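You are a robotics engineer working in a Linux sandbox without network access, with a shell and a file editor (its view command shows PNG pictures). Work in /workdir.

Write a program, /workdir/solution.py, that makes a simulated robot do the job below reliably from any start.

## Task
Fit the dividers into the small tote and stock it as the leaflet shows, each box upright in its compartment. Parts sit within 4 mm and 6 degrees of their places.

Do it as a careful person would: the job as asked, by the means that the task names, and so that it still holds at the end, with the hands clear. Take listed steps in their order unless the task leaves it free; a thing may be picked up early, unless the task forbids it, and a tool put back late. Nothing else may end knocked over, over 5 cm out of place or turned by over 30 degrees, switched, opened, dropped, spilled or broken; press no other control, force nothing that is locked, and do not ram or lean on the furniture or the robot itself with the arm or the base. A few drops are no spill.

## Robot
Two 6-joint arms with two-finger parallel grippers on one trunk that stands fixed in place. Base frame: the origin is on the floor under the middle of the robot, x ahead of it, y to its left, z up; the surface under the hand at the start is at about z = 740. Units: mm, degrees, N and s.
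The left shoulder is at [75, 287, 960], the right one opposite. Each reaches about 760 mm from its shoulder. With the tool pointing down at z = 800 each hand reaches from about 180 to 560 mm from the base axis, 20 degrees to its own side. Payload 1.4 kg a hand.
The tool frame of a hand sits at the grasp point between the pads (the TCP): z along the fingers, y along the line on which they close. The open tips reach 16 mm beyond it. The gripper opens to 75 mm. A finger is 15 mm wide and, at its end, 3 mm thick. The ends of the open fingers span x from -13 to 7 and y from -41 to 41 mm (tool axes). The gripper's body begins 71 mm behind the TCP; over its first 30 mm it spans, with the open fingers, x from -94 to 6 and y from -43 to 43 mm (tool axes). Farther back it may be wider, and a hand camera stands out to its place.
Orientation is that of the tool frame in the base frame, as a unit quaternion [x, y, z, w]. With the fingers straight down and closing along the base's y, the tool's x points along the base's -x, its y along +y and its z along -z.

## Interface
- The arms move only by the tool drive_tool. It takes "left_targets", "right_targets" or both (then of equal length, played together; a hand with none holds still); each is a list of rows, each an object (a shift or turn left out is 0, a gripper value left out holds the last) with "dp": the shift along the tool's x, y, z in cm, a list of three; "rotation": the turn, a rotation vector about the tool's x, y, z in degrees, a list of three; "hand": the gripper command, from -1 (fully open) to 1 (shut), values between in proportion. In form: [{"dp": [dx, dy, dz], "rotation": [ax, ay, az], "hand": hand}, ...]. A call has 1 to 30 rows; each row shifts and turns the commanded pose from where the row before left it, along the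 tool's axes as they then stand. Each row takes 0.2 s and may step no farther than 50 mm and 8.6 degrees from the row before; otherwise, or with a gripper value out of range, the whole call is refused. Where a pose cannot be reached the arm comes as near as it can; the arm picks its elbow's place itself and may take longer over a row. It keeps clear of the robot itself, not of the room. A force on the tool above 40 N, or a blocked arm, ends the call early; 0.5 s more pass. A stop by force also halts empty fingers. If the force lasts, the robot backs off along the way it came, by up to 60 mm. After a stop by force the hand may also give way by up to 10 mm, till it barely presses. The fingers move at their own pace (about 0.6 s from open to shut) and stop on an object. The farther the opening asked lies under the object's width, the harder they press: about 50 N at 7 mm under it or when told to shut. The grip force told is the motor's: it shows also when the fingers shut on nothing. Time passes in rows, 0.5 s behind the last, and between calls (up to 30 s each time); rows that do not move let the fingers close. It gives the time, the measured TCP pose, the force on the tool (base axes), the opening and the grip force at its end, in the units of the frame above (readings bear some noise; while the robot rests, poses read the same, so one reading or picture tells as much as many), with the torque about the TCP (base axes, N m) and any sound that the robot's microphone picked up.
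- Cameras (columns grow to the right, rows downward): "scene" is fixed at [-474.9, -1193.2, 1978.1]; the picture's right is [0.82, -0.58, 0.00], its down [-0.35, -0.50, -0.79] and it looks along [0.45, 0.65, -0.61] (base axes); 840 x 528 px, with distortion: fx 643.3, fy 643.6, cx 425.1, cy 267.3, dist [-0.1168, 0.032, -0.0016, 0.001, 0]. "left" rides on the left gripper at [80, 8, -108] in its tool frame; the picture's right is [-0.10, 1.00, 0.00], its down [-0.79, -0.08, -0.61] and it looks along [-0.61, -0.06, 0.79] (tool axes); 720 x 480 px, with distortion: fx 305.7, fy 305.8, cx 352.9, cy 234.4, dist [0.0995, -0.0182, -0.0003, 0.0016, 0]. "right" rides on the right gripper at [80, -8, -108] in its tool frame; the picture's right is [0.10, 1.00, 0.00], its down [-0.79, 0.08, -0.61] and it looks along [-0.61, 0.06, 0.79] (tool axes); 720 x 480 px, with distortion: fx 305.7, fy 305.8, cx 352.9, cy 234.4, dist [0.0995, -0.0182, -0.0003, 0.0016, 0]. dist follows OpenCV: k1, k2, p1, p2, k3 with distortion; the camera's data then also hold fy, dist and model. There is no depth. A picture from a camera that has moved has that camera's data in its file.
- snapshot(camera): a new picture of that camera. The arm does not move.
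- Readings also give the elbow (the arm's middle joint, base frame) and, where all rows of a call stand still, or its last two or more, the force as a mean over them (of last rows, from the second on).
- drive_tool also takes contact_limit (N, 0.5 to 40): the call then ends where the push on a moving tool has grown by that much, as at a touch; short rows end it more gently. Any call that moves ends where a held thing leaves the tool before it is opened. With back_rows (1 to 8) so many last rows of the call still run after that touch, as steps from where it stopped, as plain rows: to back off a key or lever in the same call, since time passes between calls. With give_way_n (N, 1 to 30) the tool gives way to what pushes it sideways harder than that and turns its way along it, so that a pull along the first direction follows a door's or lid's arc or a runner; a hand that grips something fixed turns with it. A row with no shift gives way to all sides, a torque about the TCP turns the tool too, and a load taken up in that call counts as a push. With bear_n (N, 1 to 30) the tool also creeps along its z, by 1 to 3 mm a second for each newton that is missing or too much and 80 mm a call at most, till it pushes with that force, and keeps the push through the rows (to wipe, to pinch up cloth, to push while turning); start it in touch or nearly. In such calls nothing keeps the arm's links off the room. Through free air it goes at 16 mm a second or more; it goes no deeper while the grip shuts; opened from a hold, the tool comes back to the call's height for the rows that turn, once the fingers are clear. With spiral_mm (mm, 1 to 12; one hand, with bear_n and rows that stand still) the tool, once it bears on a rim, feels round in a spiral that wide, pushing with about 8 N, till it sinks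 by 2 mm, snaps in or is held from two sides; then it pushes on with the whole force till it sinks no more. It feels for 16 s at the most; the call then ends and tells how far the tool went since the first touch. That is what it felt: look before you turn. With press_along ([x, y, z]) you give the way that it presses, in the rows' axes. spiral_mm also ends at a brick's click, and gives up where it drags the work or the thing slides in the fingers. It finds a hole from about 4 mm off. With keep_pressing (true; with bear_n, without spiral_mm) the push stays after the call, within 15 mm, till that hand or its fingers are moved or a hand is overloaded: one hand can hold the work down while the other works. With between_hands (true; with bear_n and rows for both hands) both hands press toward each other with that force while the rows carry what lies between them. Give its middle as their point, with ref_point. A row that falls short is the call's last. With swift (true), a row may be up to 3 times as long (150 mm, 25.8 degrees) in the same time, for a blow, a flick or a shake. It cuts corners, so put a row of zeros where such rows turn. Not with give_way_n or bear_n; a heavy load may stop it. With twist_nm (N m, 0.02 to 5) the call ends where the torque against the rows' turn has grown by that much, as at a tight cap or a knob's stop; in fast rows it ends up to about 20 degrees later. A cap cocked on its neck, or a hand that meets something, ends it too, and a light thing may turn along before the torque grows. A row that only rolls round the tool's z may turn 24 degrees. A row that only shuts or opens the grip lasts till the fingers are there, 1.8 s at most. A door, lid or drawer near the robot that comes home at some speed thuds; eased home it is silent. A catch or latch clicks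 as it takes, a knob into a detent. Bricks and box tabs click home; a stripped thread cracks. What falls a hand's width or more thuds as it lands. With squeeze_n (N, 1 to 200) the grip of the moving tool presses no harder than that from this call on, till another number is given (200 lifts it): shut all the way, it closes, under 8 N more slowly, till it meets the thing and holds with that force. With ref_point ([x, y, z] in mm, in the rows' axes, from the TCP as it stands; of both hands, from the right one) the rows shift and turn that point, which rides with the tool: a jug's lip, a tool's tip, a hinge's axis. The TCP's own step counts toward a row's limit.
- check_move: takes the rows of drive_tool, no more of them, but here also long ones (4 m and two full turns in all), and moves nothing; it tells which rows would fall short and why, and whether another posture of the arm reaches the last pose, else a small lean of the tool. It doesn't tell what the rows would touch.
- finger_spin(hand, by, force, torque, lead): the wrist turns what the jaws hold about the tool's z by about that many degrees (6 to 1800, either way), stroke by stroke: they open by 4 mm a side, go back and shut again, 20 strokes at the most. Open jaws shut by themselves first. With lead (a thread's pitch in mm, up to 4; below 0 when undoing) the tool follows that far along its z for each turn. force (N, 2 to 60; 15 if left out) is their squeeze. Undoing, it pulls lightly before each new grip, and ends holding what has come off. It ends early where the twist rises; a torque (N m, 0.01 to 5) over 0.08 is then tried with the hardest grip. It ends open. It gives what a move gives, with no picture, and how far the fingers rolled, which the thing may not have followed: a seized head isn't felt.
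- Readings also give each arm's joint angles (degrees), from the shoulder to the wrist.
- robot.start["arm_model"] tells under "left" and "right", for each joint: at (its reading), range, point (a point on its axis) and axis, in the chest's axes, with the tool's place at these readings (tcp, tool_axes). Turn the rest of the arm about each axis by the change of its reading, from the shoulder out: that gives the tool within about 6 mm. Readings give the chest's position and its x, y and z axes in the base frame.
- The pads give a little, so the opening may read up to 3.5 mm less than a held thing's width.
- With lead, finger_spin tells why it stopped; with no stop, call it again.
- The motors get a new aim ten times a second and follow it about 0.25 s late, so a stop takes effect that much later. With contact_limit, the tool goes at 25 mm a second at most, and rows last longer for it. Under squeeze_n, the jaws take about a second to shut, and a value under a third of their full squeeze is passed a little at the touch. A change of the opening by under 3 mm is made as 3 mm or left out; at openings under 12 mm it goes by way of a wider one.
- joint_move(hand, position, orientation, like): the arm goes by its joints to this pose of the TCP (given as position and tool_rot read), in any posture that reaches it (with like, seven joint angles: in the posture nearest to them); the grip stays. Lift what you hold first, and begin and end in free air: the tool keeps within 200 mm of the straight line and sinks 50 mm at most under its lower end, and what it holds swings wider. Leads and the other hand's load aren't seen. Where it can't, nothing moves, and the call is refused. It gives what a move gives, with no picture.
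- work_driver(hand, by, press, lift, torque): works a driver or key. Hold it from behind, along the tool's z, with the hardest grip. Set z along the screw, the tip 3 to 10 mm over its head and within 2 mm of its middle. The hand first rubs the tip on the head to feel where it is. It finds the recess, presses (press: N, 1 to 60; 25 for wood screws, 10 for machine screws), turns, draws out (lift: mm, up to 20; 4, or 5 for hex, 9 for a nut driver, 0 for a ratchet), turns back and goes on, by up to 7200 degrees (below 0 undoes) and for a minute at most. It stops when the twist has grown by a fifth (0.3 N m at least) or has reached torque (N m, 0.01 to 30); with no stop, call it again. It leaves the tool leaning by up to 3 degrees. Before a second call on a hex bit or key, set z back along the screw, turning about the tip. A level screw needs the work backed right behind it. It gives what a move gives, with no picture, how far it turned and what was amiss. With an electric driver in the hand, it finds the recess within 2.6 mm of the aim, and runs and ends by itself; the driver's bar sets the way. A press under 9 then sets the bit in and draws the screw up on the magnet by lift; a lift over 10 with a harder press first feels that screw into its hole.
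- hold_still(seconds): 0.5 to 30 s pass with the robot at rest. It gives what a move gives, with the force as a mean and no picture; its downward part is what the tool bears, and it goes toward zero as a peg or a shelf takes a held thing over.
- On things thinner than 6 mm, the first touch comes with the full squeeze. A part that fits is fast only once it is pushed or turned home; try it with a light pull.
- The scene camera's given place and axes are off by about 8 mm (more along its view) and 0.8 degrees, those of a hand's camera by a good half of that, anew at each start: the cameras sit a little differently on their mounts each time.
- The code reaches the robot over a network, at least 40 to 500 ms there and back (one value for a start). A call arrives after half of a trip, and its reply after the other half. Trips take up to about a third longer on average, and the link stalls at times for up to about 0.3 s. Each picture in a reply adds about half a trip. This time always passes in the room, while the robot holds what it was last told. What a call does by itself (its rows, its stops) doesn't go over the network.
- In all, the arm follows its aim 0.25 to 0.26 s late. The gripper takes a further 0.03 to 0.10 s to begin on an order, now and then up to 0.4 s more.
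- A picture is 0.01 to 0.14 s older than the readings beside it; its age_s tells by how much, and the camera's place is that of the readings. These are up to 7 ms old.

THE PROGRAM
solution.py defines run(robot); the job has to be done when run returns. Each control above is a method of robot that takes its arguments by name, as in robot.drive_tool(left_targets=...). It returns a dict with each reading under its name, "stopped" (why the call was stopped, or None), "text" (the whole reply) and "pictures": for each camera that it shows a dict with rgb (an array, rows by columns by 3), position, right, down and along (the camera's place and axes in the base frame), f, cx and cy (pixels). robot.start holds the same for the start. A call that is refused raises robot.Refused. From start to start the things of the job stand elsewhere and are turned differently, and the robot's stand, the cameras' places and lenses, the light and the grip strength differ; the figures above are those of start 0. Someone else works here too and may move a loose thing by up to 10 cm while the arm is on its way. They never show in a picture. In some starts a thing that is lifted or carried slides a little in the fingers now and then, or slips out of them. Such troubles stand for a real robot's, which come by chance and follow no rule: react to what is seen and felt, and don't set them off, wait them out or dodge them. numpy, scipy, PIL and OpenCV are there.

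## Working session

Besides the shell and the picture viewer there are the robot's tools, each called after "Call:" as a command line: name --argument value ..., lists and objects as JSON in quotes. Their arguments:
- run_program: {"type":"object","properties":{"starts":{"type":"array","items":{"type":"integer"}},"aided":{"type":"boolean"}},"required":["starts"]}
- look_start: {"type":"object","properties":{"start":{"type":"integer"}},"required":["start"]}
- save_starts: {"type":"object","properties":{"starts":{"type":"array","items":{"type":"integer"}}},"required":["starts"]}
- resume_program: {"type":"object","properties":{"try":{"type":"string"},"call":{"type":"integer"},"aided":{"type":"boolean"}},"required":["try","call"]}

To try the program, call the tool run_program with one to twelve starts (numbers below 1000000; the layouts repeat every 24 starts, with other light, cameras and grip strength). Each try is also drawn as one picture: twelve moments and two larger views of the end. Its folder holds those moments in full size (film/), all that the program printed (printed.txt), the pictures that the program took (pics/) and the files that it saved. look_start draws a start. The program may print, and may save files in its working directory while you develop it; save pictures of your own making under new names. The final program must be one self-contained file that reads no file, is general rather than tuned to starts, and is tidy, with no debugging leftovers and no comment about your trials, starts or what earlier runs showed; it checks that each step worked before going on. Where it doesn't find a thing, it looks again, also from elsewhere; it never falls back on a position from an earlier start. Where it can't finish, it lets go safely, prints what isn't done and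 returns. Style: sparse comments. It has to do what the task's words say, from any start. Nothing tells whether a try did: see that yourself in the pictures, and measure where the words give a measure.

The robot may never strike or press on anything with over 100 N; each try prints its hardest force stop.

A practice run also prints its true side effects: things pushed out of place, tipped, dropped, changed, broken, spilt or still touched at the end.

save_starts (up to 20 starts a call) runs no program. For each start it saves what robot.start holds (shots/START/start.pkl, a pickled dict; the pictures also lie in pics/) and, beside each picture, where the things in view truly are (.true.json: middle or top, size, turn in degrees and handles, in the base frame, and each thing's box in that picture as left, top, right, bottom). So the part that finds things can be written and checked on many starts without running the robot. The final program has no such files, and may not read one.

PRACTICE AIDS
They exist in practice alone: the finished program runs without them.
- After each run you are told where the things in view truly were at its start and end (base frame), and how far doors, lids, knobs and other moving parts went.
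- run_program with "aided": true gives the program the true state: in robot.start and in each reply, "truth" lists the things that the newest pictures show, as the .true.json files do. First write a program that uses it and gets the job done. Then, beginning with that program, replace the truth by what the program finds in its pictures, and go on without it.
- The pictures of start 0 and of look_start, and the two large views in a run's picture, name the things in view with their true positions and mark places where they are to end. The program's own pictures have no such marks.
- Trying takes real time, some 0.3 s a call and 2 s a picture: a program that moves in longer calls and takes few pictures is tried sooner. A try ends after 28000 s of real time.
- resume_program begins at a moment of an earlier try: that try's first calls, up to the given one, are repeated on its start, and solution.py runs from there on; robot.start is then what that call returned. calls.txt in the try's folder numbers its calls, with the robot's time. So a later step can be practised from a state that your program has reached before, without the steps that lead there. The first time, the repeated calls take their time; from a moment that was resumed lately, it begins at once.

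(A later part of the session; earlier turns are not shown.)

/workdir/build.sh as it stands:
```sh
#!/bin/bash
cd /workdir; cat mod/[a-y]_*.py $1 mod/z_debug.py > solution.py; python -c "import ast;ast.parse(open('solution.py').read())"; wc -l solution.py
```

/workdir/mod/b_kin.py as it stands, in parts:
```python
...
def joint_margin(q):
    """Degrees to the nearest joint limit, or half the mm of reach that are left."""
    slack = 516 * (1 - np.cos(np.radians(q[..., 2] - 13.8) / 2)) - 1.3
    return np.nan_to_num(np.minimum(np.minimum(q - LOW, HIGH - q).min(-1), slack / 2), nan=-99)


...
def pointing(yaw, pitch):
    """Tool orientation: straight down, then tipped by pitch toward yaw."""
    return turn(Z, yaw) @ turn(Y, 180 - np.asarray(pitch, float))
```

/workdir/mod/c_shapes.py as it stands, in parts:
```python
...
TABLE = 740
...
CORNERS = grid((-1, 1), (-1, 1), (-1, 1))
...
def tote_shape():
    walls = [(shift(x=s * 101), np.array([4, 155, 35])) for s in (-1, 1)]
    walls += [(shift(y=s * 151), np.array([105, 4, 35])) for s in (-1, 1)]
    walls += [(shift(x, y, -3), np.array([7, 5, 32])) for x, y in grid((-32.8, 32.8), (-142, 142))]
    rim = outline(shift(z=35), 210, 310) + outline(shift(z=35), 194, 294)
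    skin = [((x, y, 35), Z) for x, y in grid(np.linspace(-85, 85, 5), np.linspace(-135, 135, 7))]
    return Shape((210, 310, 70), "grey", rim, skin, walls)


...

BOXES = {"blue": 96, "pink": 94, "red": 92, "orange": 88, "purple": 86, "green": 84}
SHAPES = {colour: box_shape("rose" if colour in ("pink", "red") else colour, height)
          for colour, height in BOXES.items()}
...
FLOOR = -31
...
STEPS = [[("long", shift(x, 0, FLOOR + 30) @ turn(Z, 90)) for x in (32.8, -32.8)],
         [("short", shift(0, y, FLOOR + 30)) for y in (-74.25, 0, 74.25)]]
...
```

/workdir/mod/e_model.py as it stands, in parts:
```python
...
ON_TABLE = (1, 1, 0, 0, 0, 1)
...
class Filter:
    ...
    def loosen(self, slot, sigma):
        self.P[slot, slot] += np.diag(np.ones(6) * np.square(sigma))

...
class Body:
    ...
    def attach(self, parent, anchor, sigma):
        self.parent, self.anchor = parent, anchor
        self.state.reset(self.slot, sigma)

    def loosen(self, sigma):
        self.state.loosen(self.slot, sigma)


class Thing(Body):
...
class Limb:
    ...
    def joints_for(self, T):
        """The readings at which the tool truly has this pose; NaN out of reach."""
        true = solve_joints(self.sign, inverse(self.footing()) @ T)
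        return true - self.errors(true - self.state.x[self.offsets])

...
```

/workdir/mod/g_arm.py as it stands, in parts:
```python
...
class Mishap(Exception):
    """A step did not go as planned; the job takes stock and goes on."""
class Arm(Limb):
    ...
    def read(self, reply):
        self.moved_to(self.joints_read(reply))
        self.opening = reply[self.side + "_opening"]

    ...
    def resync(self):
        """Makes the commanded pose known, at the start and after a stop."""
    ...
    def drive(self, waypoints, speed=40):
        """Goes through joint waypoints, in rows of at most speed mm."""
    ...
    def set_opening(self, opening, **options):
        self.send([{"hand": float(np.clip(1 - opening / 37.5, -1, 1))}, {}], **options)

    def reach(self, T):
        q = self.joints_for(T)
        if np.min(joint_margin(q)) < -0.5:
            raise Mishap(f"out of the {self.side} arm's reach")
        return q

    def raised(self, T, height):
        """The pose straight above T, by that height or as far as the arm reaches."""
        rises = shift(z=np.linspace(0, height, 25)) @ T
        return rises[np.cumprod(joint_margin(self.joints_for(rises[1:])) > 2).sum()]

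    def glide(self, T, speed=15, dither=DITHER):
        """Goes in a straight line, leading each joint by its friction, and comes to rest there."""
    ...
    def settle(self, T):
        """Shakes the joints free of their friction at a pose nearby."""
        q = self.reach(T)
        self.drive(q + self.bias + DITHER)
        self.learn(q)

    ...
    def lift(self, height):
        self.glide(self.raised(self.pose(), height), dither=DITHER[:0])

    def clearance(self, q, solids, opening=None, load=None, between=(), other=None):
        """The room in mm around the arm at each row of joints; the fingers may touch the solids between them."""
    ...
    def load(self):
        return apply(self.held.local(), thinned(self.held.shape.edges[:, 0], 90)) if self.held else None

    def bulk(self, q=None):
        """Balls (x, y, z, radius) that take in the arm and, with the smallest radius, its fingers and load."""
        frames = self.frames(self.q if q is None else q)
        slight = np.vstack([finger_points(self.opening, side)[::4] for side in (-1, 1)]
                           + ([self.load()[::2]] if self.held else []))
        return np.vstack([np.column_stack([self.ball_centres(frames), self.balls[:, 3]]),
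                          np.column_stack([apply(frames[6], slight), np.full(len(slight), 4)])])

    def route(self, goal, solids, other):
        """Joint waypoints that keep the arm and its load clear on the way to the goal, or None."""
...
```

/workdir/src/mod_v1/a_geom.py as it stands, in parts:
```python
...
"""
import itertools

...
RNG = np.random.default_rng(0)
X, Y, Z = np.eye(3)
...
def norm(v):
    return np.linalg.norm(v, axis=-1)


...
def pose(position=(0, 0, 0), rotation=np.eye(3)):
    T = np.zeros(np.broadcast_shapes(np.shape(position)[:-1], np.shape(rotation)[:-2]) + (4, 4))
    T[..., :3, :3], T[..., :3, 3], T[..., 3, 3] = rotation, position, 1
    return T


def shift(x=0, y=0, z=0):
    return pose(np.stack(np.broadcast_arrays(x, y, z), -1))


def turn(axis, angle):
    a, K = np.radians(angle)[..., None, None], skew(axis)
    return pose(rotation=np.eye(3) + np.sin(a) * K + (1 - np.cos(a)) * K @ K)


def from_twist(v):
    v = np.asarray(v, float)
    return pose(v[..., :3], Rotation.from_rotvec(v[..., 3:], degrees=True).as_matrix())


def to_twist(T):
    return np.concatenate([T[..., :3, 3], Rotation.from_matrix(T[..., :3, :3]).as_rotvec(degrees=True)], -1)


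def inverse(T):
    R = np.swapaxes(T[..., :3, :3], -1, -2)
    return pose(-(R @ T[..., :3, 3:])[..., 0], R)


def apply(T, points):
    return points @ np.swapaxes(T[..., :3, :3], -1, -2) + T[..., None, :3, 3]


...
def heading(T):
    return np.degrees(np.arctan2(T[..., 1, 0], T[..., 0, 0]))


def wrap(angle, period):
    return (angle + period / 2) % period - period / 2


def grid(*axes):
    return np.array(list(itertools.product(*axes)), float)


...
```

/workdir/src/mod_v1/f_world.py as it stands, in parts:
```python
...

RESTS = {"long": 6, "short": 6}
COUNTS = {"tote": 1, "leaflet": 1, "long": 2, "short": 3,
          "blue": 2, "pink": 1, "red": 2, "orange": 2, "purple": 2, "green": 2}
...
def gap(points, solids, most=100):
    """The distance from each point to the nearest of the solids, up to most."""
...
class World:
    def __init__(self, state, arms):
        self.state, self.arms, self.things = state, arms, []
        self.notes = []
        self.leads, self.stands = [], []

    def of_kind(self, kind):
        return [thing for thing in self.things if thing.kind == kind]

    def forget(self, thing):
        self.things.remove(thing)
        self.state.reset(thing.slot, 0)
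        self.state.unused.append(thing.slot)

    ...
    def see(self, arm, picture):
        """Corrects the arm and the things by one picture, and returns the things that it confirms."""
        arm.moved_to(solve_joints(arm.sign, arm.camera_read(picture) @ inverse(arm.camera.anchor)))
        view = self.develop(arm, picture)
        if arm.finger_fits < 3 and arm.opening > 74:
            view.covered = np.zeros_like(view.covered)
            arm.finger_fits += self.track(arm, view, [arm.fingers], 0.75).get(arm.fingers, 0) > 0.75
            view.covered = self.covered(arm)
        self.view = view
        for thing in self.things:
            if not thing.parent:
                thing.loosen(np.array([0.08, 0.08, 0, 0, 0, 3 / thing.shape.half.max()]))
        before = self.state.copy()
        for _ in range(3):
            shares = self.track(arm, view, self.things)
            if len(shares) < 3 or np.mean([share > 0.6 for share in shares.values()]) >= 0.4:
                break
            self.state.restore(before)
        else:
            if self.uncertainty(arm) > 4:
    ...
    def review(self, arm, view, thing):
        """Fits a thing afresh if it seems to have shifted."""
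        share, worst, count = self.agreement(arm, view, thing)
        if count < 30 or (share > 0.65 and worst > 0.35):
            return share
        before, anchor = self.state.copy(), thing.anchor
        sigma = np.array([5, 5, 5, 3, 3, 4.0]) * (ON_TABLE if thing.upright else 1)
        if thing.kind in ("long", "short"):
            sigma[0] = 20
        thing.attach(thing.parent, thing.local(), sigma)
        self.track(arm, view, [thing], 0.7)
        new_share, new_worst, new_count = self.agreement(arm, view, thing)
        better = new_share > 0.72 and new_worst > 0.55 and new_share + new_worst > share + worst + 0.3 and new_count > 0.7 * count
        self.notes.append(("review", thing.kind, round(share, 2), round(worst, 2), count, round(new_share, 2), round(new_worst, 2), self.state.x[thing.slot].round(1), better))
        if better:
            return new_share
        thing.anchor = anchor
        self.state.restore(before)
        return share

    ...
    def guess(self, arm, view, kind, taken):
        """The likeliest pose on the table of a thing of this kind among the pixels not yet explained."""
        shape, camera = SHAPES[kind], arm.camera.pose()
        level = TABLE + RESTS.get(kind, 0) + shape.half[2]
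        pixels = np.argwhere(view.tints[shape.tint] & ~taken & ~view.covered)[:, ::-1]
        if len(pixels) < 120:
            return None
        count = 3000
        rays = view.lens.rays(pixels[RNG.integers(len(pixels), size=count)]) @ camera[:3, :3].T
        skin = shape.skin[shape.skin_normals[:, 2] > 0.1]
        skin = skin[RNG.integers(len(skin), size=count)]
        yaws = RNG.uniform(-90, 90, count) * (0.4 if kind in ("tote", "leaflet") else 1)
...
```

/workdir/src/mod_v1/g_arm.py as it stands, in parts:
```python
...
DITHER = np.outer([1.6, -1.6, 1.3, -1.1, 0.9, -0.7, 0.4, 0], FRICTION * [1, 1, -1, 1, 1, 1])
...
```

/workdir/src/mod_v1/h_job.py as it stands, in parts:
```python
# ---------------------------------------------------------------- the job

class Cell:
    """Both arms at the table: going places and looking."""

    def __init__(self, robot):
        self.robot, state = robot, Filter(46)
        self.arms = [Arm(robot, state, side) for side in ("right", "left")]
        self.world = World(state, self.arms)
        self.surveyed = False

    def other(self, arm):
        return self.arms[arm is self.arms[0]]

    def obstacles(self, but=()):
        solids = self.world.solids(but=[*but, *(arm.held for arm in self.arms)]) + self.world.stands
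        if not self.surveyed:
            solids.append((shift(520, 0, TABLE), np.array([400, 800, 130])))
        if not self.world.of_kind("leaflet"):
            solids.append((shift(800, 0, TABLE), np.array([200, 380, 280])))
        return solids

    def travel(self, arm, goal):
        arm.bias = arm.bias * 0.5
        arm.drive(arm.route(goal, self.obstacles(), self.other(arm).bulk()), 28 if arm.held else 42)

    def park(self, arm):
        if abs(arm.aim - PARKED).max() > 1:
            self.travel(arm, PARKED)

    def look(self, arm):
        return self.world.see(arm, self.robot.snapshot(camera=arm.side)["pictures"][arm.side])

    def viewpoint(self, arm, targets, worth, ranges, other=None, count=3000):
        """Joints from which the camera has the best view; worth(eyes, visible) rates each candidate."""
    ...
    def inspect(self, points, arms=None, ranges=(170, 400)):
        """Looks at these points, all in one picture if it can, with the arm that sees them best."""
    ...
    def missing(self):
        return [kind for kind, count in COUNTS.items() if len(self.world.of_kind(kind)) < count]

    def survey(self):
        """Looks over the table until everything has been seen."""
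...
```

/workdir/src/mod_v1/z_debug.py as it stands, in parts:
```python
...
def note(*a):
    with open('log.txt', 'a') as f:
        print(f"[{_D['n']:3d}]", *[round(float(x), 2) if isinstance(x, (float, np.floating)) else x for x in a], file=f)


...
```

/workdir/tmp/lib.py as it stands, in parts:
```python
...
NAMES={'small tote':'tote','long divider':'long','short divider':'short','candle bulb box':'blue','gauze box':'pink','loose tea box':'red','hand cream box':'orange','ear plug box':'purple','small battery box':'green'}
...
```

View /workdir/tmp/a.png

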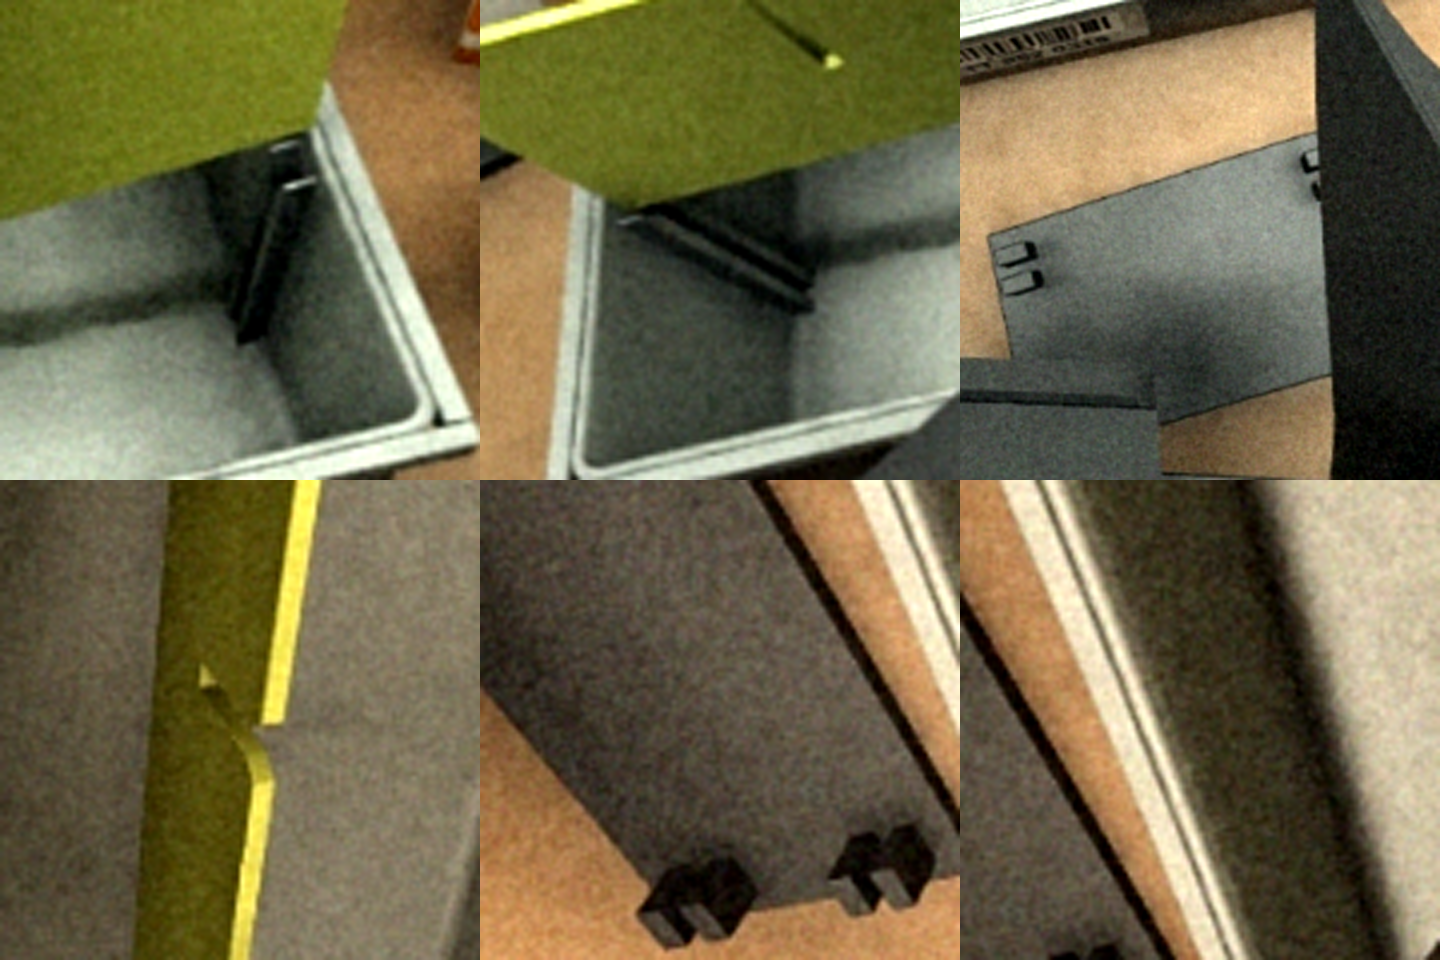

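```bash
cd /workdir && sed -i 's/np.array(\[7, 5, 32\])) for x, y in grid((-32.8, 32.8), (-142, 142))/np.array([7, 4, 32])) for x, y in grid((-32.8, 32.8), (-143, 143))/' mod/c_shapes.py && sed -i 's/^import itertools$/import collections\nimport itertools/' mod/a_geom.py && python - <<'E'
def sub(f,a,b,n=1):
    s=open(f).read();assert s.count(a)>=1,(f,a);open(f,'w').write(s.replace(a,b) if n==0 else s.replace(a,b,n))
f='mod/h_job.py'
sub(f,'''# ---------------------------------------------------------------- the job

class Cell:''','''# ---------------------------------------------------------------- going places and looking

def slab(top):
    """The space over the whole table up to that height."""
    return shift(520, 0, TABLE), np.array([400, 800, top - TABLE])


class Cell:''')
sub(f,'''    """Both arms at the table: going places and looking."""

''','')
sub(f,''' + self.world.stands
        if not self.surveyed:
            solids.append((shift(520, 0, TABLE), np.array([400, 800, 130])))
''','''
        solids += [stand for kind, stand in self.world.stands.items() if kind not in but]
        if not self.surveyed:
            solids.append(slab(870))
''')
sub(f,'''        arm.bias = arm.bias * 0.5
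        arm.drive(arm.route(goal, self.obstacles(), self.other(arm).bulk()), 28 if arm.held else 42)
''','''        """Goes to these joints, if it can above all that someone may have moved unseen."""
        solids, other = self.obstacles(), self.other(arm).bulk()
        high = arm.clearance([arm.q, goal], [slab(828)], load=arm.load()).min() > 0
        way = high and arm.route(goal, [*solids, slab(828)], other) or arm.route(goal, solids, other)
        if not way:
            raise Mishap(f"no free way for the {arm.side} arm")
        arm.bias = arm.bias * 0.5
        arm.drive(way, 28 if arm.held else 42)
''')
sub('mod/f_world.py','self.leads, self.stands = [], []','self.leads, self.stands = [], {}')
sub('mod/f_world.py','''            if not thing.parent:
                thing.loosen(''','''            if thing.parent not in self.arms and not (thing.parent and thing.kind in DIVIDERS):
                thing.loosen(''')
sub('mod/f_world.py','RESTS = {"long": 6, "short": 6}\n','')
sub('mod/f_world.py','TABLE + RESTS.get(kind, 0) +','TABLE + 6 * (kind in DIVIDERS) +')
sub('mod/f_world.py','if thing.kind in ("long", "short"):\n            sigma[0] = 20','if thing.kind in DIVIDERS and not thing.parent:\n            sigma[0] = 20')
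sub('mod/c_shapes.py','BOXES = {"blue"','DIVIDERS = ("long", "short")\nBOXES = {"blue"')
E
cat > mod/i_plan.py <<'E'
# ---------------------------------------------------------------- planning

Move = collections.namedtuple("Move", "cost arm thing grasp goal")
NO_MOVE = Move(np.inf, None, None, None, None)
EASY, HARD = 15, 40


def grasps_of(kind):
    """Tool poses in a thing's frame, and what speaks against each."""
    half = SHAPES[kind].half
    if kind in BOXES:
        pitch, along = grid((-20, -10, 0, 10, 20, 30, 37, 44, 51, 58, 65), (0, -6, -12, -17)).T
        cost = (along / 6) ** 2
    else:
        pitch, along = grid((-40, -30, -20, -10, 0, 10, 20, 30, 37, 44, 51, 58), np.arange(24 - half[0], half[0] - 22, 7)).T
        cost = (along / 28) ** 2
    tip = 15 * np.cos(np.radians(pitch)) + 6 * abs(np.sin(np.radians(pitch)))
    return shift(along, 0, half[2] - 22 + tip) @ pointing(0, pitch), cost + (pitch / 20) ** 2


def turns_of(kind):
    return turn(Z, np.arange(0, 360, 90 if kind in BOXES else 180))


def misfit(kind, T, goal):
    """The twist from a goal to the nearest like pose of a thing."""
    twists = to_twist(inverse(goal) @ T @ turns_of(kind))
    return twists[np.argmin(norm(twists[:, 3:]))]


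def openings_of(kind):
    """How far the fingers may open beside a thing, the widest first."""
    return (75, 70, 66, 62) if kind in BOXES else (24, 15)


class Planner(Cell):
    def __init__(self, robot):
        super().__init__(robot)
        self.setbacks = []

    @property
    def tote(self):
        return self.world.of_kind("tote")[0]

    def over_tote(self, points):
        return (abs(apply(inverse(self.tote.pose()), points)[..., :2]) < self.tote.shape.half[:2]).all(-1)

    def occupant(self, slot):
        """The thing that stands in a slot, well or not."""
        kind, local = slot
        for thing in self.world.of_kind(kind):
            twist = misfit(kind, thing.pose(), self.tote.pose() @ local)
            if thing.parent not in self.arms and norm(twist[:3]) < 20 and norm(twist[3:]) < 25:
                return thing
        return None

    def loose(self):
        placed = [self.occupant(slot) for step in STEPS for slot in step]
        return [thing for thing in self.world.things if thing not in placed and thing.kind in (*BOXES, *DIVIDERS)]

    def strain(self, arm, thing, T, grasps, rise, but=()):
        """What it costs to have the thing at T in each grasp and each of its like turns; infinite where it cannot be."""
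        tools = T @ turns_of(thing.kind) @ grasps[:, None]
        joints = arm.joints_for(shift(z=(0, min(rise, 45), rise)) @ tools[:, :, None])
        margin = joint_margin(joints).min(-1)
        able = margin > 3
        cost = np.where(able, np.maximum(12 - margin, 0) / 2, np.inf)
        if able.any():
            room = arm.clearance(joints[able][:, :2].reshape(-1, 6), self.obstacles(but=[thing, *but]),
                                 openings_of(thing.kind)[-1], between=thing.solids(T))
            room = room.reshape(-1, 2).min(1)
            cost[able] += np.where(room > 1, np.maximum(7 - room, 0), np.inf)
        for limb, tool in self.setbacks:
            if limb is arm:
                off = inverse(tool) @ tools
                cost += 12 * np.exp(-(norm(off[..., :3, 3]) / 30) ** 2 - 12 * (3 - np.trace(off[..., :3, :3], 0, -2, -1)))
        return cost

    def best_move(self, thing, start, goal, memo, but=(), rises=(45, 88)):
        """The cheapest way to bring a thing from one pose to another, as if the things in but were not there."""
        grasps, costs = grasps_of(thing.kind)
        best = Move(np.inf, None, thing, None, goal)
        for arm in self.arms:
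            strains = []
            for T, rise in zip((start, goal), rises):
                key = (arm, thing, T.tobytes(), rise, *but)
                if key not in memo:
                    memo[key] = self.strain(arm, thing, T, grasps, rise, but)
                strains.append(memo[key])
                if strains[0].min() == np.inf:
                    break
            total = costs + sum(strain.min(1) for strain in strains)
            k = np.argmin(total)
            if total[k] < best.cost:
                best = Move(total[k], arm, thing, turns_of(thing.kind)[np.argmin(strains[0][k])] @ grasps[k], goal)
        return best

    def free_spots(self, box, near, away=None):
        """Poses on the table with room around them for a box, the handiest first."""
        spots = grid(range(220, 561, 20), range(-560, 501, 20), [TABLE + 10])
        room = gap(spots, self.obstacles(but=[box]))
        free = (room > 52) & ~self.over_tote(spots) & (away is None or norm(spots[:, :2] - away) > 230)
        spots, room = spots[free], room[free]
        spots = spots[np.argsort(norm(spots[:, :2] - near) - 3 * room + RNG.uniform(0, 120, len(spots)))][:60]
        return shift(spots[:, 0], spots[:, 1], TABLE + box.shape.half[2]) @ turn(Z, RNG.uniform(-45, 45, len(spots)))

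    def relay(self, thing, goal, stops, memo):
        """The first of two moves that bring a thing to its goal by way of one of the stops."""
        found = [NO_MOVE]
        for stop in stops:
            second = self.best_move(thing, stop, goal, memo)
            first = self.best_move(thing, thing.pose(), stop, memo) if second.cost < np.inf else NO_MOVE
            if first.cost < np.inf:
                found.append(first._replace(cost=first.cost + second.cost + 6))
            if len(found) > 6:
                break
        return min(found, key=lambda move: move.cost)

    def clear_away(self, box, away, memo):
        """A move that takes a box out of the way."""
        moves = [self.best_move(box, box.pose(), stop, memo) for stop in self.free_spots(box, box.pose()[:2, 3], away)[:12]]
        return min([NO_MOVE, *moves], key=lambda move: move.cost)

    def unblock(self, move, memo):
        """A move that takes away the box that hinders this one most."""
        thing, spot = move.thing, move.thing.pose()[:2, 3]
        found = [NO_MOVE]
        for box in self.loose():
            if box.kind in BOXES and box is not thing and min(norm(box.pose()[:2, 3] - [spot, move.goal[:2, 3]])) < 220:
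                freed = self.best_move(thing, thing.pose(), move.goal, memo, [box])
                if freed.cost + 6 < move.cost:
                    away = self.clear_away(box, spot, memo)
                    found.append(away._replace(cost=away.cost + freed.cost + 6))
        return min(found, key=lambda move: move.cost)

    def assign(self, slots, memo):
        """A direct move for each of the slots."""
        moves = []
        for kind in dict.fromkeys(kind for kind, _ in slots):
            goals = [self.tote.pose() @ local for name, local in slots if name == kind]
            things = [thing for thing in self.loose() if thing.kind == kind]
            table = [[self.best_move(thing, thing.pose(), goal, memo) for thing in things] for goal in goals]
            moves += min(([row[k] for row, k in zip(table, order)]
                          for order in itertools.permutations(range(len(things)), min(len(goals), len(things)))),
                         key=lambda chosen: sum(min(move.cost, HARD) for move in chosen))
        return moves

    def plan(self, slots):
        """The next move, for the slot that is hardest to fill."""
        memo = {}
        moves = sorted(self.assign(slots, memo), key=lambda move: -move.cost)
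        for move in moves:
            options = [move]
            if move.cost > EASY:
                if move.thing.kind in BOXES:
                    stops = self.free_spots(move.thing, (move.goal + move.thing.pose())[:2, 3] * [0.3, 0.5])
                else:
                    stops = [other.goal for other in moves if other is not move]
                options += [self.relay(move.thing, move.goal, stops, memo), self.unblock(move, memo)]
            best = min(options, key=lambda option: option.cost)
            if best.cost < np.inf:
                return best
        return NO_MOVE

    def plan_drag(self, kind, slots):
        """A small move of a stand, by one of its dividers, that brings them all within easy reach; else NO_MOVE."""
        dividers = [thing for thing in self.world.of_kind(kind) if not thing.parent]
        (place, half), memo, others = self.world.stands[kind], {}, self.obstacles(but=[kind, *dividers])
        goals = [self.tote.pose() @ local for _, local in slots]
        points = np.vstack([apply(place, grid(*[np.linspace(-1, 1, 9)] * 2, [1]) * half)]
                           + [apply(divider.pose(), divider.shape.edges[::3, 0]) for divider in dividers])

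        def worst(D, bound):
            cost = 0
            for divider in sorted(dividers, key=lambda divider: -costs.get(divider, 0)):
                if cost < bound:
                    cost = max(cost, min(self.best_move(divider, D @ divider.pose(), goal, memo, dividers).cost for goal in goals))
                    costs.setdefault(divider, cost)
            return cost

        costs = {}
        for divider in dividers:
            costs[divider] = min(self.best_move(divider, divider.pose(), goal, memo, dividers).cost for goal in goals)
        best = NO_MOVE._replace(cost=min(max(costs.values(), default=0), 99) - 10)
        for _ in range(80 * (best.cost > 5)):
            twist = np.array([*apply(turn(Z, RNG.uniform(0, 360)), X[None] * RNG.uniform(10, 38))[0], 0, 0, RNG.uniform(-22, 22)])
            way = place @ from_twist(np.linspace(0.2, 1, 5)[:, None] * twist) @ inverse(place)
            if gap(apply(way, points), others).min() < min(8, gap(points, others).min()):
                continue
            cost = worst(way[-1], best.cost) + norm(twist) / 20
            for divider in dividers * int(cost < best.cost):
                move = self.best_move(divider, divider.pose(), way[-1] @ divider.pose(), memo, dividers, (45, 45))
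                if cost + move.cost / 5 < best.cost:
                    best = move._replace(cost=cost + move.cost / 5)
        return best if best.arm else NO_MOVE


E
cat > tmp/t5.py <<'E'
exec(open('/workdir/tmp/lib.py').read())
class R: pass
def setup(s,cls=None):
    r=R();r.start=pickle.load(open(f'/workdir/shots/{s}/start.pkl','rb'));c=(cls or Planner)(r);w=c.world;c.surveyed=True
    th={}
    for f in glob.glob(f'/workdir/shots/{s}/pics/*.true.json'):
        for t in json.load(open(f))['things']: th[(t['name'],tuple(t['centre']))]=t
    for t in th.values():
        k=NAMES[t['name']];y=wrap(t['yaw']-90,180) if k=='tote' else t['yaw']
        w.things.append(Thing(w.state,k,None,pose(t['centre'])@turn(Z,y),0))
    w.things.append(Thing(w.state,'leaflet',None,shift(c.tote.pose()[0,3]+175,c.tote.pose()[1,3],868),0))
    for k,L in(('long',65),('short',65)):
        D=w.of_kind(k);w.stands[k]=(pose(np.r_[np.mean([d.pose()[:2,3] for d in D],0),751],D[0].pose()[:3,:3]),np.array([L,22*len(D)-8,11.]))
    return c
def desc(g):
    z=g[:3,2];p=np.degrees(np.arctan2(z[:2]@(-g[:2,0])/max(norm(g[:2,0]),1e-9),-z[2]));return f"p{p:.0f}o{norm(g[:2,3]):.0f}"
if __name__=='__main__':
  for s in eval(sys.argv[1]):
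    c=setup(s);out=[];t0=time.time()
    for step in STEPS:
        kind=step[0][0]
        if kind in DIVIDERS:
            m=c.plan_drag(kind,step)
            if m.arm:
                D=m.goal@inverse(m.thing.pose());P,h=c.world.stands[kind];c.world.stands[kind]=(D@P,h)
                for d in c.world.of_kind(kind): d.anchor=D@d.anchor
                out.append(f"DRAG{kind[0]}:{m.arm.side[0]}{desc(m.grasp)}c{m.cost:.0f}{((D@P)[:2,3]-P[:2,3]).round()}{heading(D):.0f}")
        for it in range(9):
            slots=[sl for sl in step if not c.occupant(sl)]
            if sum(k=='green' for k,_ in slots)==1 and len(slots)==1 or not slots: break
            m=c.plan(slots)
            if not m.arm:
                out.append('FAIL'+str([(k,l[:2,3].round().tolist()) for k,l in slots]))
                for k,l in slots:
                    f=[t for t in c.loose() if t.kind==k]
                    if f: out.append(str(f[0].pose()[:2,3].round()));f[0].anchor=c.tote.pose()@l
                break
            cost,arm,thing,g,goal=m;thing.anchor=goal
            rel=not any(norm((c.tote.pose()@l)[:3,3]-goal[:3,3])<1 for k,l in slots)
            if cost>9 or rel: out.append(f"{thing.kind[:3]}:{arm.side[0]}{desc(g)}c{cost:.0f}{'R' if rel else ''}")
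        else: out.append('LOOP')
    print(s,round(time.time()-t0),*out,flush=True)
E
mv mod/j_do.py src/j_do_old.py; export OMP_NUM_THREADS=1; (timeout 560 python tmp/t5.py "range(0,24,2)" > tmp/o1.txt 2>&1 &) ; timeout 560 python tmp/t5.py "range(1,24,2)" > tmp/o2.txt 2>&1; sleep 5; cat tmp/o1.txt tmp/o2.txt | sort -n
```

```text
0 17 DRAGl:rp0o11c2[21.  6.]-21 red:lp51o0c12
1 12 DRAGs:lp0o2c3[-27.  14.]-15 blu:rp0o0c9R pin:rp51o6c14 ora:lp44o6c11 pur:rp51o0c11 ora:rp20o6c21R ora:rp58o0c15 gre:rp58o0c13
2 18 lon:rp58o45c11 DRAGs:lp0o2c2[-34.   0.]8 blu:rp0o0c9R ora:rp30o0c25R pin:rp65o6c17 ora:lp44o0c10 ora:rp20o0c13R pur:rp58o0c12
3 7 sho:rp37o65c12
4 5 blu:rp44o6c10 ora:rp51o0c12 red:lp51o0c10 ora:rp51o6c13 pur:rp20o6c12
5 6 ora:lp44o0c10 ora:rp44o0c10
6 7 ora:lp30o6c10
7 21 DRAGs:lp0o2c3[-16.   2.]-7 ora:rp51o0c12 ora:rp65o0c16
8 6 lon:lp-20o74c12 sho:lp44o65c11 pin:rp51o12c19 red:rp51o0c13 ora:rp65o0c16 red:rp58o0c12 pur:rp20o0c20R gre:rp65o12c23 ora:rp51o0c13
9 9 DRAGs:lp0o2c5[-16.  20.]14 sho:lp30o9c10 sho:lp51o5c13 FAIL[('short', [0.0, -74.0])] [595. 248.] red:rp51o0c10 ora:rp-20o0c19R red:rp58o0c12 pur:rp51o6c11
10 6 blu:rp51o6c10 ora:rp51o6c13 ora:rp58o0c14 pur:rp20o6c9
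11 13 sho:rp58o5c10 sho:lp51o5c9 FAIL[('pink', [66.0, -37.0])] [ 782. -327.] gre:rp65o0c17
12 7 lon:lp37o108c23 DRAGs:lp0o16c16[-29. -19.]18 sho:lp58o5c20 sho:lp58o5c18 FAIL[('short', [0.0, -74.0])] [566. 169.] pur:rp44o6c9
13 7 lon:rp58o45c16 DRAGs:lp20o2c5[-15.   6.]-17 sho:lp58o5c13 ora:rp51o0c12 red:rp58o0c12
14 11 sho:rp58o5c11 ora:rp-10o0c17R pin:rp51o0c11 red:lp0o0c9R gre:rp30o0c25R ora:rp65o6c17
15 8 blu:rp51o0c11 red:lp58o6c17
16 7 blu:rp0o0c8R ora:lp51o0c12
17 6 ora:rp58o0c14 pur:rp0o0c9R ora:rp51o0c12
18 5 blu:rp58o0c22R ora:rp51o0c13 red:lp51o0c10 ora:rp44o0c10
19 15 blu:rp20o0c10R FAIL[('pink', [66.0, -37.0])] [ 766. -335.] red:lp58o0c13 ora:lp37o6c12 ora:rp51o0c13
20 8 blu:rp37o0c10R ora:lp37o6c14 ora:rp0o0c11R
21 6 red:lp58o6c14 ora:rp44o6c13 ora:rp37o0c12
22 6 ora:rp37o0c10
23 24 DRAGl:rp0o3c2[29. -5.]8 ora:rp-20o0c12R
```

```bash
cd /workdir && cat > mod/j_do.py <<'E'
# ---------------------------------------------------------------- handling

RIM = 35 - FLOOR
CRUISE = 868
SLIDE = np.array([1, 0.1, 1, 0.1, 1, 0.1])


class Handler(Planner):
    def steer(self, arm, target, error, tries, watchers=()):
        """Looks and corrects the tool toward target() until error() is at most 1; returns the last error."""
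        for attempt in range(tries + 1):
            for watcher in (*watchers, arm):
                self.look(watcher)
            miss = error()
            note("steer", round(miss, 2), to_twist(inverse(target()) @ arm.pose()))
            if miss <= 1 or attempt == tries:
                return miss
            arm.settle(target())

    def widest(self, arm, thing, T, tool):
        """The widest opening that leaves the fingers some room beside the thing at T."""
        q, solids = arm.reach(tool), self.obstacles(but=[thing])
        return max(openings_of(thing.kind),
                   key=lambda opening: min(arm.clearance(q, solids, opening, between=thing.solids(T))[0], 4))

    def holding(self, arm):
        return abs(arm.opening - 2 * arm.held.shape.half[1] + 1) < (4 if arm.held.kind in BOXES else 1.9)

    def grip(self, arm, thing, grasp):
        self.park(self.other(arm))
        planned = thing.pose()

        def target():
            if thing not in self.world.things or norm(to_twist(inverse(planned) @ thing.pose())) > 8:
                raise Mishap(f"the {thing.kind} one is not where it was")
            return thing.pose() @ grasp

        arm.set_opening(self.widest(arm, thing, planned, target()))
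        self.travel(arm, arm.reach(arm.raised(target(), max(CRUISE - target()[2, 3], 45))))
        if self.look(arm).get(thing, 0) < 0.6:
            raise Mishap(f"the {thing.kind} one is not confirmed")
        arm.glide(shift(z=28) @ target(), dither=DITHER[2:])
        arm.glide(target())
        if self.steer(arm, target, lambda: max(abs(to_twist(inverse(target()) @ arm.pose())) / (3, 1.8, 2.5, 1.2, 1.5, 1.2)), 3) > 2.5:
            raise Mishap(f"the fingers do not get round the {thing.kind} one")
        arm.set_opening(0, squeeze_n=25 if thing.kind in BOXES else 200)
        note("grip", arm.opening)
        # The pads square the thing up; its y axis is then the one on which they close.
        seen = inverse(arm.pose()) @ thing.pose() @ turns_of(thing.kind)
        seen = seen[np.argmax(seen[:, 1, 1])]
        pitch = np.degrees(np.arctan2(seen[0, 2], seen[0, 0]))
        thing.attach(arm, pose(seen[:3, 3] * [1, 0, 1]) @ turn(Y, pitch), (1.5, 0.6, 1.5, 0.5, 1, 0.5))
        arm.held = thing
        if not self.holding(arm):
            raise Mishap(f"the {thing.kind} one is not in the grip")

    def check_hold(self, arm):
        arm.held.loosen(2 * SLIDE)
        if self.look(arm).get(arm.held, 0) < 0.5:
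            arm.held.loosen(8 * SLIDE)
            self.look(arm)
        note("hold", arm.opening, to_twist(inverse(arm.held.local())))
        if not self.holding(arm):
            raise Mishap(f"the {arm.held.kind} one has slipped out")

    def let_go(self, arm, T, sigma):
        thing = arm.held
        arm.set_opening(self.widest(arm, thing, T, arm.pose()))
        arm.held = None
        if self.over_tote(T[None, :3, 3])[0]:
            thing.attach(self.tote, inverse(self.tote.pose()) @ T, sigma)
        else:
            thing.attach(None, T, sigma * np.array(ON_TABLE))
        arm.glide(shift(z=26) @ arm.pose(), 8, DITHER[:0])
        arm.lift(max(CRUISE - arm.pose()[2, 3], 25))
        self.look(arm)

    def facing(self, arm, goal):
        """The like turn of a goal that suits the arm's present hold best."""
        tools = goal @ turns_of(arm.held.kind) @ inverse(arm.held.local())
        joints = arm.joints_for(shift(z=(0, 80)) @ tools[:, None])
        able = np.flatnonzero(joint_margin(joints).min(1) > 0)
        if not len(able):
            raise Mishap(f"the {arm.held.kind} one cannot be brought to its place in this hold")
        room = arm.clearance(joints[able, 0], self.obstacles(), openings_of(arm.held.kind)[-1])
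        best = able[np.argmax(np.minimum(room, 7) + np.minimum(joint_margin(joints[able]).min(1), 12) / 2)]
        return goal @ turns_of(arm.held.kind)[best]

    def follower(self, goal):
        """A function that gives the goal, which moves with the tote if it lies in it."""
        local = inverse(self.tote.pose()) @ goal
        return (lambda: self.tote.pose() @ local) if self.over_tote(goal[None, :3, 3])[0] else (lambda: goal)

    def set_box(self, arm, goal):
        box, place = arm.held, self.follower(self.facing(arm, goal))

        def tool(rise):
            return shift(z=rise) @ place() @ inverse(box.local())

        def miss(rise):
            return to_twist(inverse(shift(z=rise) @ place()) @ box.pose())

        def stage(rise, tolerance, tries):
            arm.glide(tool(rise))
            box.loosen(SLIDE)
            if self.steer(arm, lambda: tool(rise), lambda: max(abs(miss(rise)) / tolerance), tries) > 2.5:
                raise Mishap(f"the {box.kind} box does not go down to its place")

        self.travel(arm, arm.reach(arm.raised(tool(0), 118)))
        self.check_hold(arm)
        stage(RIM + 9, (2.5, 2.5, 5, 1.5, 1.5, 2), 4)
        stage(5, (1.5, 1.5, 2.5, 1, 1, 2), 4)
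        arm.glide(tool(-1))
        note("down", miss(0))
        self.let_go(arm, place() @ from_twist(miss(0) * ON_TABLE), (1.5, 1.5, 0.4, 0.3, 0.3, 1.5))
        note("SET", misfit(box.kind, box.pose(), place()))

    def watch(self, arm, place):
        """Brings the other hand's camera to where it sees both ends of the divider and of its place."""
        divider, watcher = arm.held, self.other(arm)
        half = divider.shape.half[0]
        marks = apply(place, np.vstack([grid((-half, half), [0], RIM + np.array([-22, 8, 38])),
                                        grid((-half - 6, half + 6), (-25, 25), [38])]))

        def worth(eyes, visible):
            sight = eyes - marks.mean(0)
            return visible.mean(1) ** 6 * (1 - norm(sight) / 800) * (0.4 + abs(sight @ place[:3, 1]) / norm(sight))

        sweep = np.vstack([arm.bulk(), arm.bulk(arm.reach(place @ inverse(divider.local())))])
        q, rating, visible = self.viewpoint(watcher, marks, worth, (150, 380), sweep, 8000)
        note("watch", rating, visible * 1)
        self.travel(watcher, q)
        divider.loosen((2, 0.3, 1, 0.3, 1, 0.2))
        self.look(watcher)

    def insert(self, arm, goal):
        """Tips one end of a divider in, slides it to the wall, levels it and lowers it home."""
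        divider, watcher, place = arm.held, self.other(arm), self.follower(self.facing(arm, goal))
        half = divider.shape.half[0]

        def placed(rise, dip=0, slide=0):
            return place() @ shift(low * slide, 0, rise - 30) @ turn(Y, low * np.degrees(dip / half)) @ shift(z=30)

        def tool(*where):
            return placed(*where) @ inverse(divider.local())

        def ends(*where):
            """Where the two bottom corners are from their places, the low one first."""
            corners = np.array([[low * half, 0, -30], [-low * half, 0, -30]])
            return (apply(divider.pose(), corners) - apply(placed(*where), corners)) @ place()[:3, :3] * [low, 1, 1]

        def stage(where, tolerance, tries):
            def error():
                note("ends", where, ends(*where).ravel())
                return (abs(ends(*where)) / tolerance).max()

            arm.glide(tool(*where), 8)
            self.tote.loosen((0.7, 0.7, 0, 0, 0, 0.3))
            divider.loosen((0.4, 0.2, 0.4, 0.2, 0.4, 0.1))
            return self.steer(arm, lambda: tool(*where), error, tries, [watcher])

        margins = {}
        for low in (-1, 1):
            margins[low] = min(joint_margin(arm.joints_for(tool(RIM + 12, 7, -2))), 10)
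        low = max(margins, key=margins.get)
        self.travel(arm, arm.reach(arm.raised(tool(0, 7, -2), RIM + 30)))
        self.check_hold(arm)
        self.watch(arm, place())
        stage((RIM + 12, 7, -2), (1.2, 1.5, 2.5), 5)
        stage((RIM + 1, 7, -2), (1.8, 2, 3), 1)
        stage((RIM + 1, 7, 0.5), (1.5, 1.5, 2.5), 2)
        stage((RIM - 10, 0, 0), (4, 2.5, 4), 2)
        stage((36, 0, 0), (4, 1.5, 4), 3)
        stage((12, 0, 0), (4, 3, 4), 2)
        stage((-2, 0, 0), (4, 3, 3.5), 2)
        note("home", ends(0).ravel())
        self.let_go(arm, divider.pose(), (0.7, 0.7, 1.5, 0.5, 0.5, 0.3))
        self.look(watcher)
        note("SEATED", ends(0).ravel())

    def drag(self, move):
        """Moves a stand over the table by one of its dividers."""
        arm, divider, start = move.arm, move.thing, move.thing.pose()
        riders = [thing for thing in self.world.of_kind(divider.kind) if thing is not divider and not thing.parent]
        self.grip(arm, divider, move.grasp)
        before = divider.pose()
        arm.glide(move.goal @ inverse(start) @ arm.pose(), 4)
        twist = to_twist(inverse(start) @ divider.pose() @ inverse(before) @ start) * ON_TABLE
        D = start @ from_twist(twist) @ inverse(start)
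        note("dragged", twist, to_twist(inverse(start) @ move.goal))
        for rider in riders:
            rider.attach(None, D @ rider.pose(), (3, 3, 0.1, 0.05, 0.05, 3))
        place, half = self.world.stands[divider.kind]
        self.world.stands[divider.kind] = D @ place, half
        self.let_go(arm, D @ start, (2, 2, 0, 0, 0, 2))

    def carry(self, move):
        arm, thing = move.arm, move.thing
        place = self.follower(move.goal)
        self.grip(arm, thing, move.grasp)
        arm.lift(118 if thing.kind in BOXES else 100)
        self.check_hold(arm)
        (self.set_box if thing.kind in BOXES else self.insert)(arm, place())


# ---------------------------------------------------------------- the job

class Job(Handler):
    def note_stands(self):
        for kind in DIVIDERS:
            poses = np.array([thing.pose() for thing in self.world.of_kind(kind) if not thing.parent])
            if len(poses) == COUNTS[kind]:
                self.world.stands[kind] = (pose([*poses[:, :2, 3].mean(0), TABLE + 11], poses[0, :3, :3]),
                                           np.array([68, 22 * len(poses) - 8, 11]))

    def well_placed(self, slot):
        thing = self.occupant(slot)
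        if thing is None:
            return False
        twist = misfit(thing.kind, thing.pose(), self.tote.pose() @ slot[1])
        if thing.kind in BOXES:
            return norm(twist[:3]) < 2.8 and norm(twist[3:]) < 4.2
        return abs(twist[1]) < 2.8 and twist[2] + abs(np.radians(twist[4])) * thing.shape.half[0] < 3

    def advance(self):
        """Makes the next move; False when there is none."""
        if self.missing():
            self.survey()
        self.note_stands()
        step = next((step for step in STEPS if not all(map(self.well_placed, step))), None)
        if step is None:
            return False
        slots, kind = [slot for slot in step if not self.occupant(slot)], step[0][0]
        if kind in DIVIDERS and kind not in self.dragged:
            move = self.plan_drag(kind, slots)
            if move.arm:
                note("DRAG", kind, move.arm.side, move.cost, to_twist(move.grasp), move.goal[:3, 3])
                self.drag(move)
            self.dragged.add(kind)
            return True
        askew = [slot for slot in step if slot not in slots and not self.well_placed(slot)] if False else [
            slot for slot in step if self.occupant(slot) and not self.well_placed(slot)]
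        if askew:
            thing = self.occupant(askew[0])
            move = self.best_move(thing, thing.pose(), self.tote.pose() @ askew[0][1], {})
        else:
            move = self.plan(slots)
        if not move.arm:
            note("no plan")
            return False
        note("MOVE", move.thing.kind, move.arm.side, move.cost, to_twist(move.grasp), move.thing.pose()[:3, 3], move.goal[:3, 3])
        self.last = move
        self.carry(move)
        return True

    def recover(self):
        for arm in self.arms:
            if arm.held and self.holding(arm):
                raise RuntimeError("held")
            if arm.held:
                self.world.leads.append((arm.held.kind, arm.held.pose()))
                self.world.forget(arm.held)
                arm.held = None
                self.look(arm)
                self.inspect(apply(self.world.leads[-1][1], 60 * CORNERS) * [1, 1, 0] + [0, 0, 770], ranges=(250, 400))
                raise RuntimeError("lost")
            if arm.pose()[2, 3] < CRUISE:
                arm.lift(CRUISE - arm.pose()[2, 3])
        if self.last:
            self.inspect(apply(self.last.thing.pose(), 90 * CORNERS * [1, 1, 0.3]), ranges=(250, 400))

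    def do(self):
        self.dragged, self.last = set(), None
        for arm in self.arms:
            self.world.see(arm, self.robot.start["pictures"][arm.side])
            arm.resync()
        mishaps = 0
        for _ in range(40):
            try:
                if not self.advance():
                    break
            except Mishap as mishap:
                note("MISHAP", mishap)
                print(mishap)
                mishaps += 1
                self.recover()
                if mishaps > 3:
                    break
        for arm in self.arms:
            self.park(arm)
        print([self.well_placed(slot) * 1 for step in STEPS for slot in step])


def run(robot):
    Job(robot).do()


E
python - <<'E'
f='/workdir/mod/j_do.py';s=open(f).read()
s=s.replace('''        askew = [slot for slot in step if slot not in slots and not self.well_placed(slot)] if False else [
            slot for slot in step if self.occupant(slot) and not self.well_placed(slot)]
''','''        askew = [slot for slot in step if self.occupant(slot) and not self.well_placed(slot)]
''')
open(f,'w').write(s)
E
./build.sh; python - <<'E'
exec(open('/workdir/tmp/lib.py').read())
g,_=grasps_of('red');T=inverse(g[20]);print(T)
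seen=T@turn(Z,90)@turns_of('red');seen=seen[np.argmax(seen[:,1,1])]
pitch = np.degrees(np.arctan2(seen[0, 2], seen[0, 0]));print(pose(seen[:3, 3] * [1, 0, 1]) @ turn(Y, pitch))
E
```

```text
1702 solution.py
[[-0.87  0.   -0.5  20.  ]
 [ 0.    1.    0.   -0.  ]
 [ 0.5   0.   -0.87 34.63]
 [ 0.    0.    0.    1.  ]]
[[-0.87  0.   -0.5  20.  ]
 [ 0.    1.    0.    0.  ]
 [ 0.5   0.   -0.87 34.63]
 [ 0.    0.    0.    1.  ]]
```

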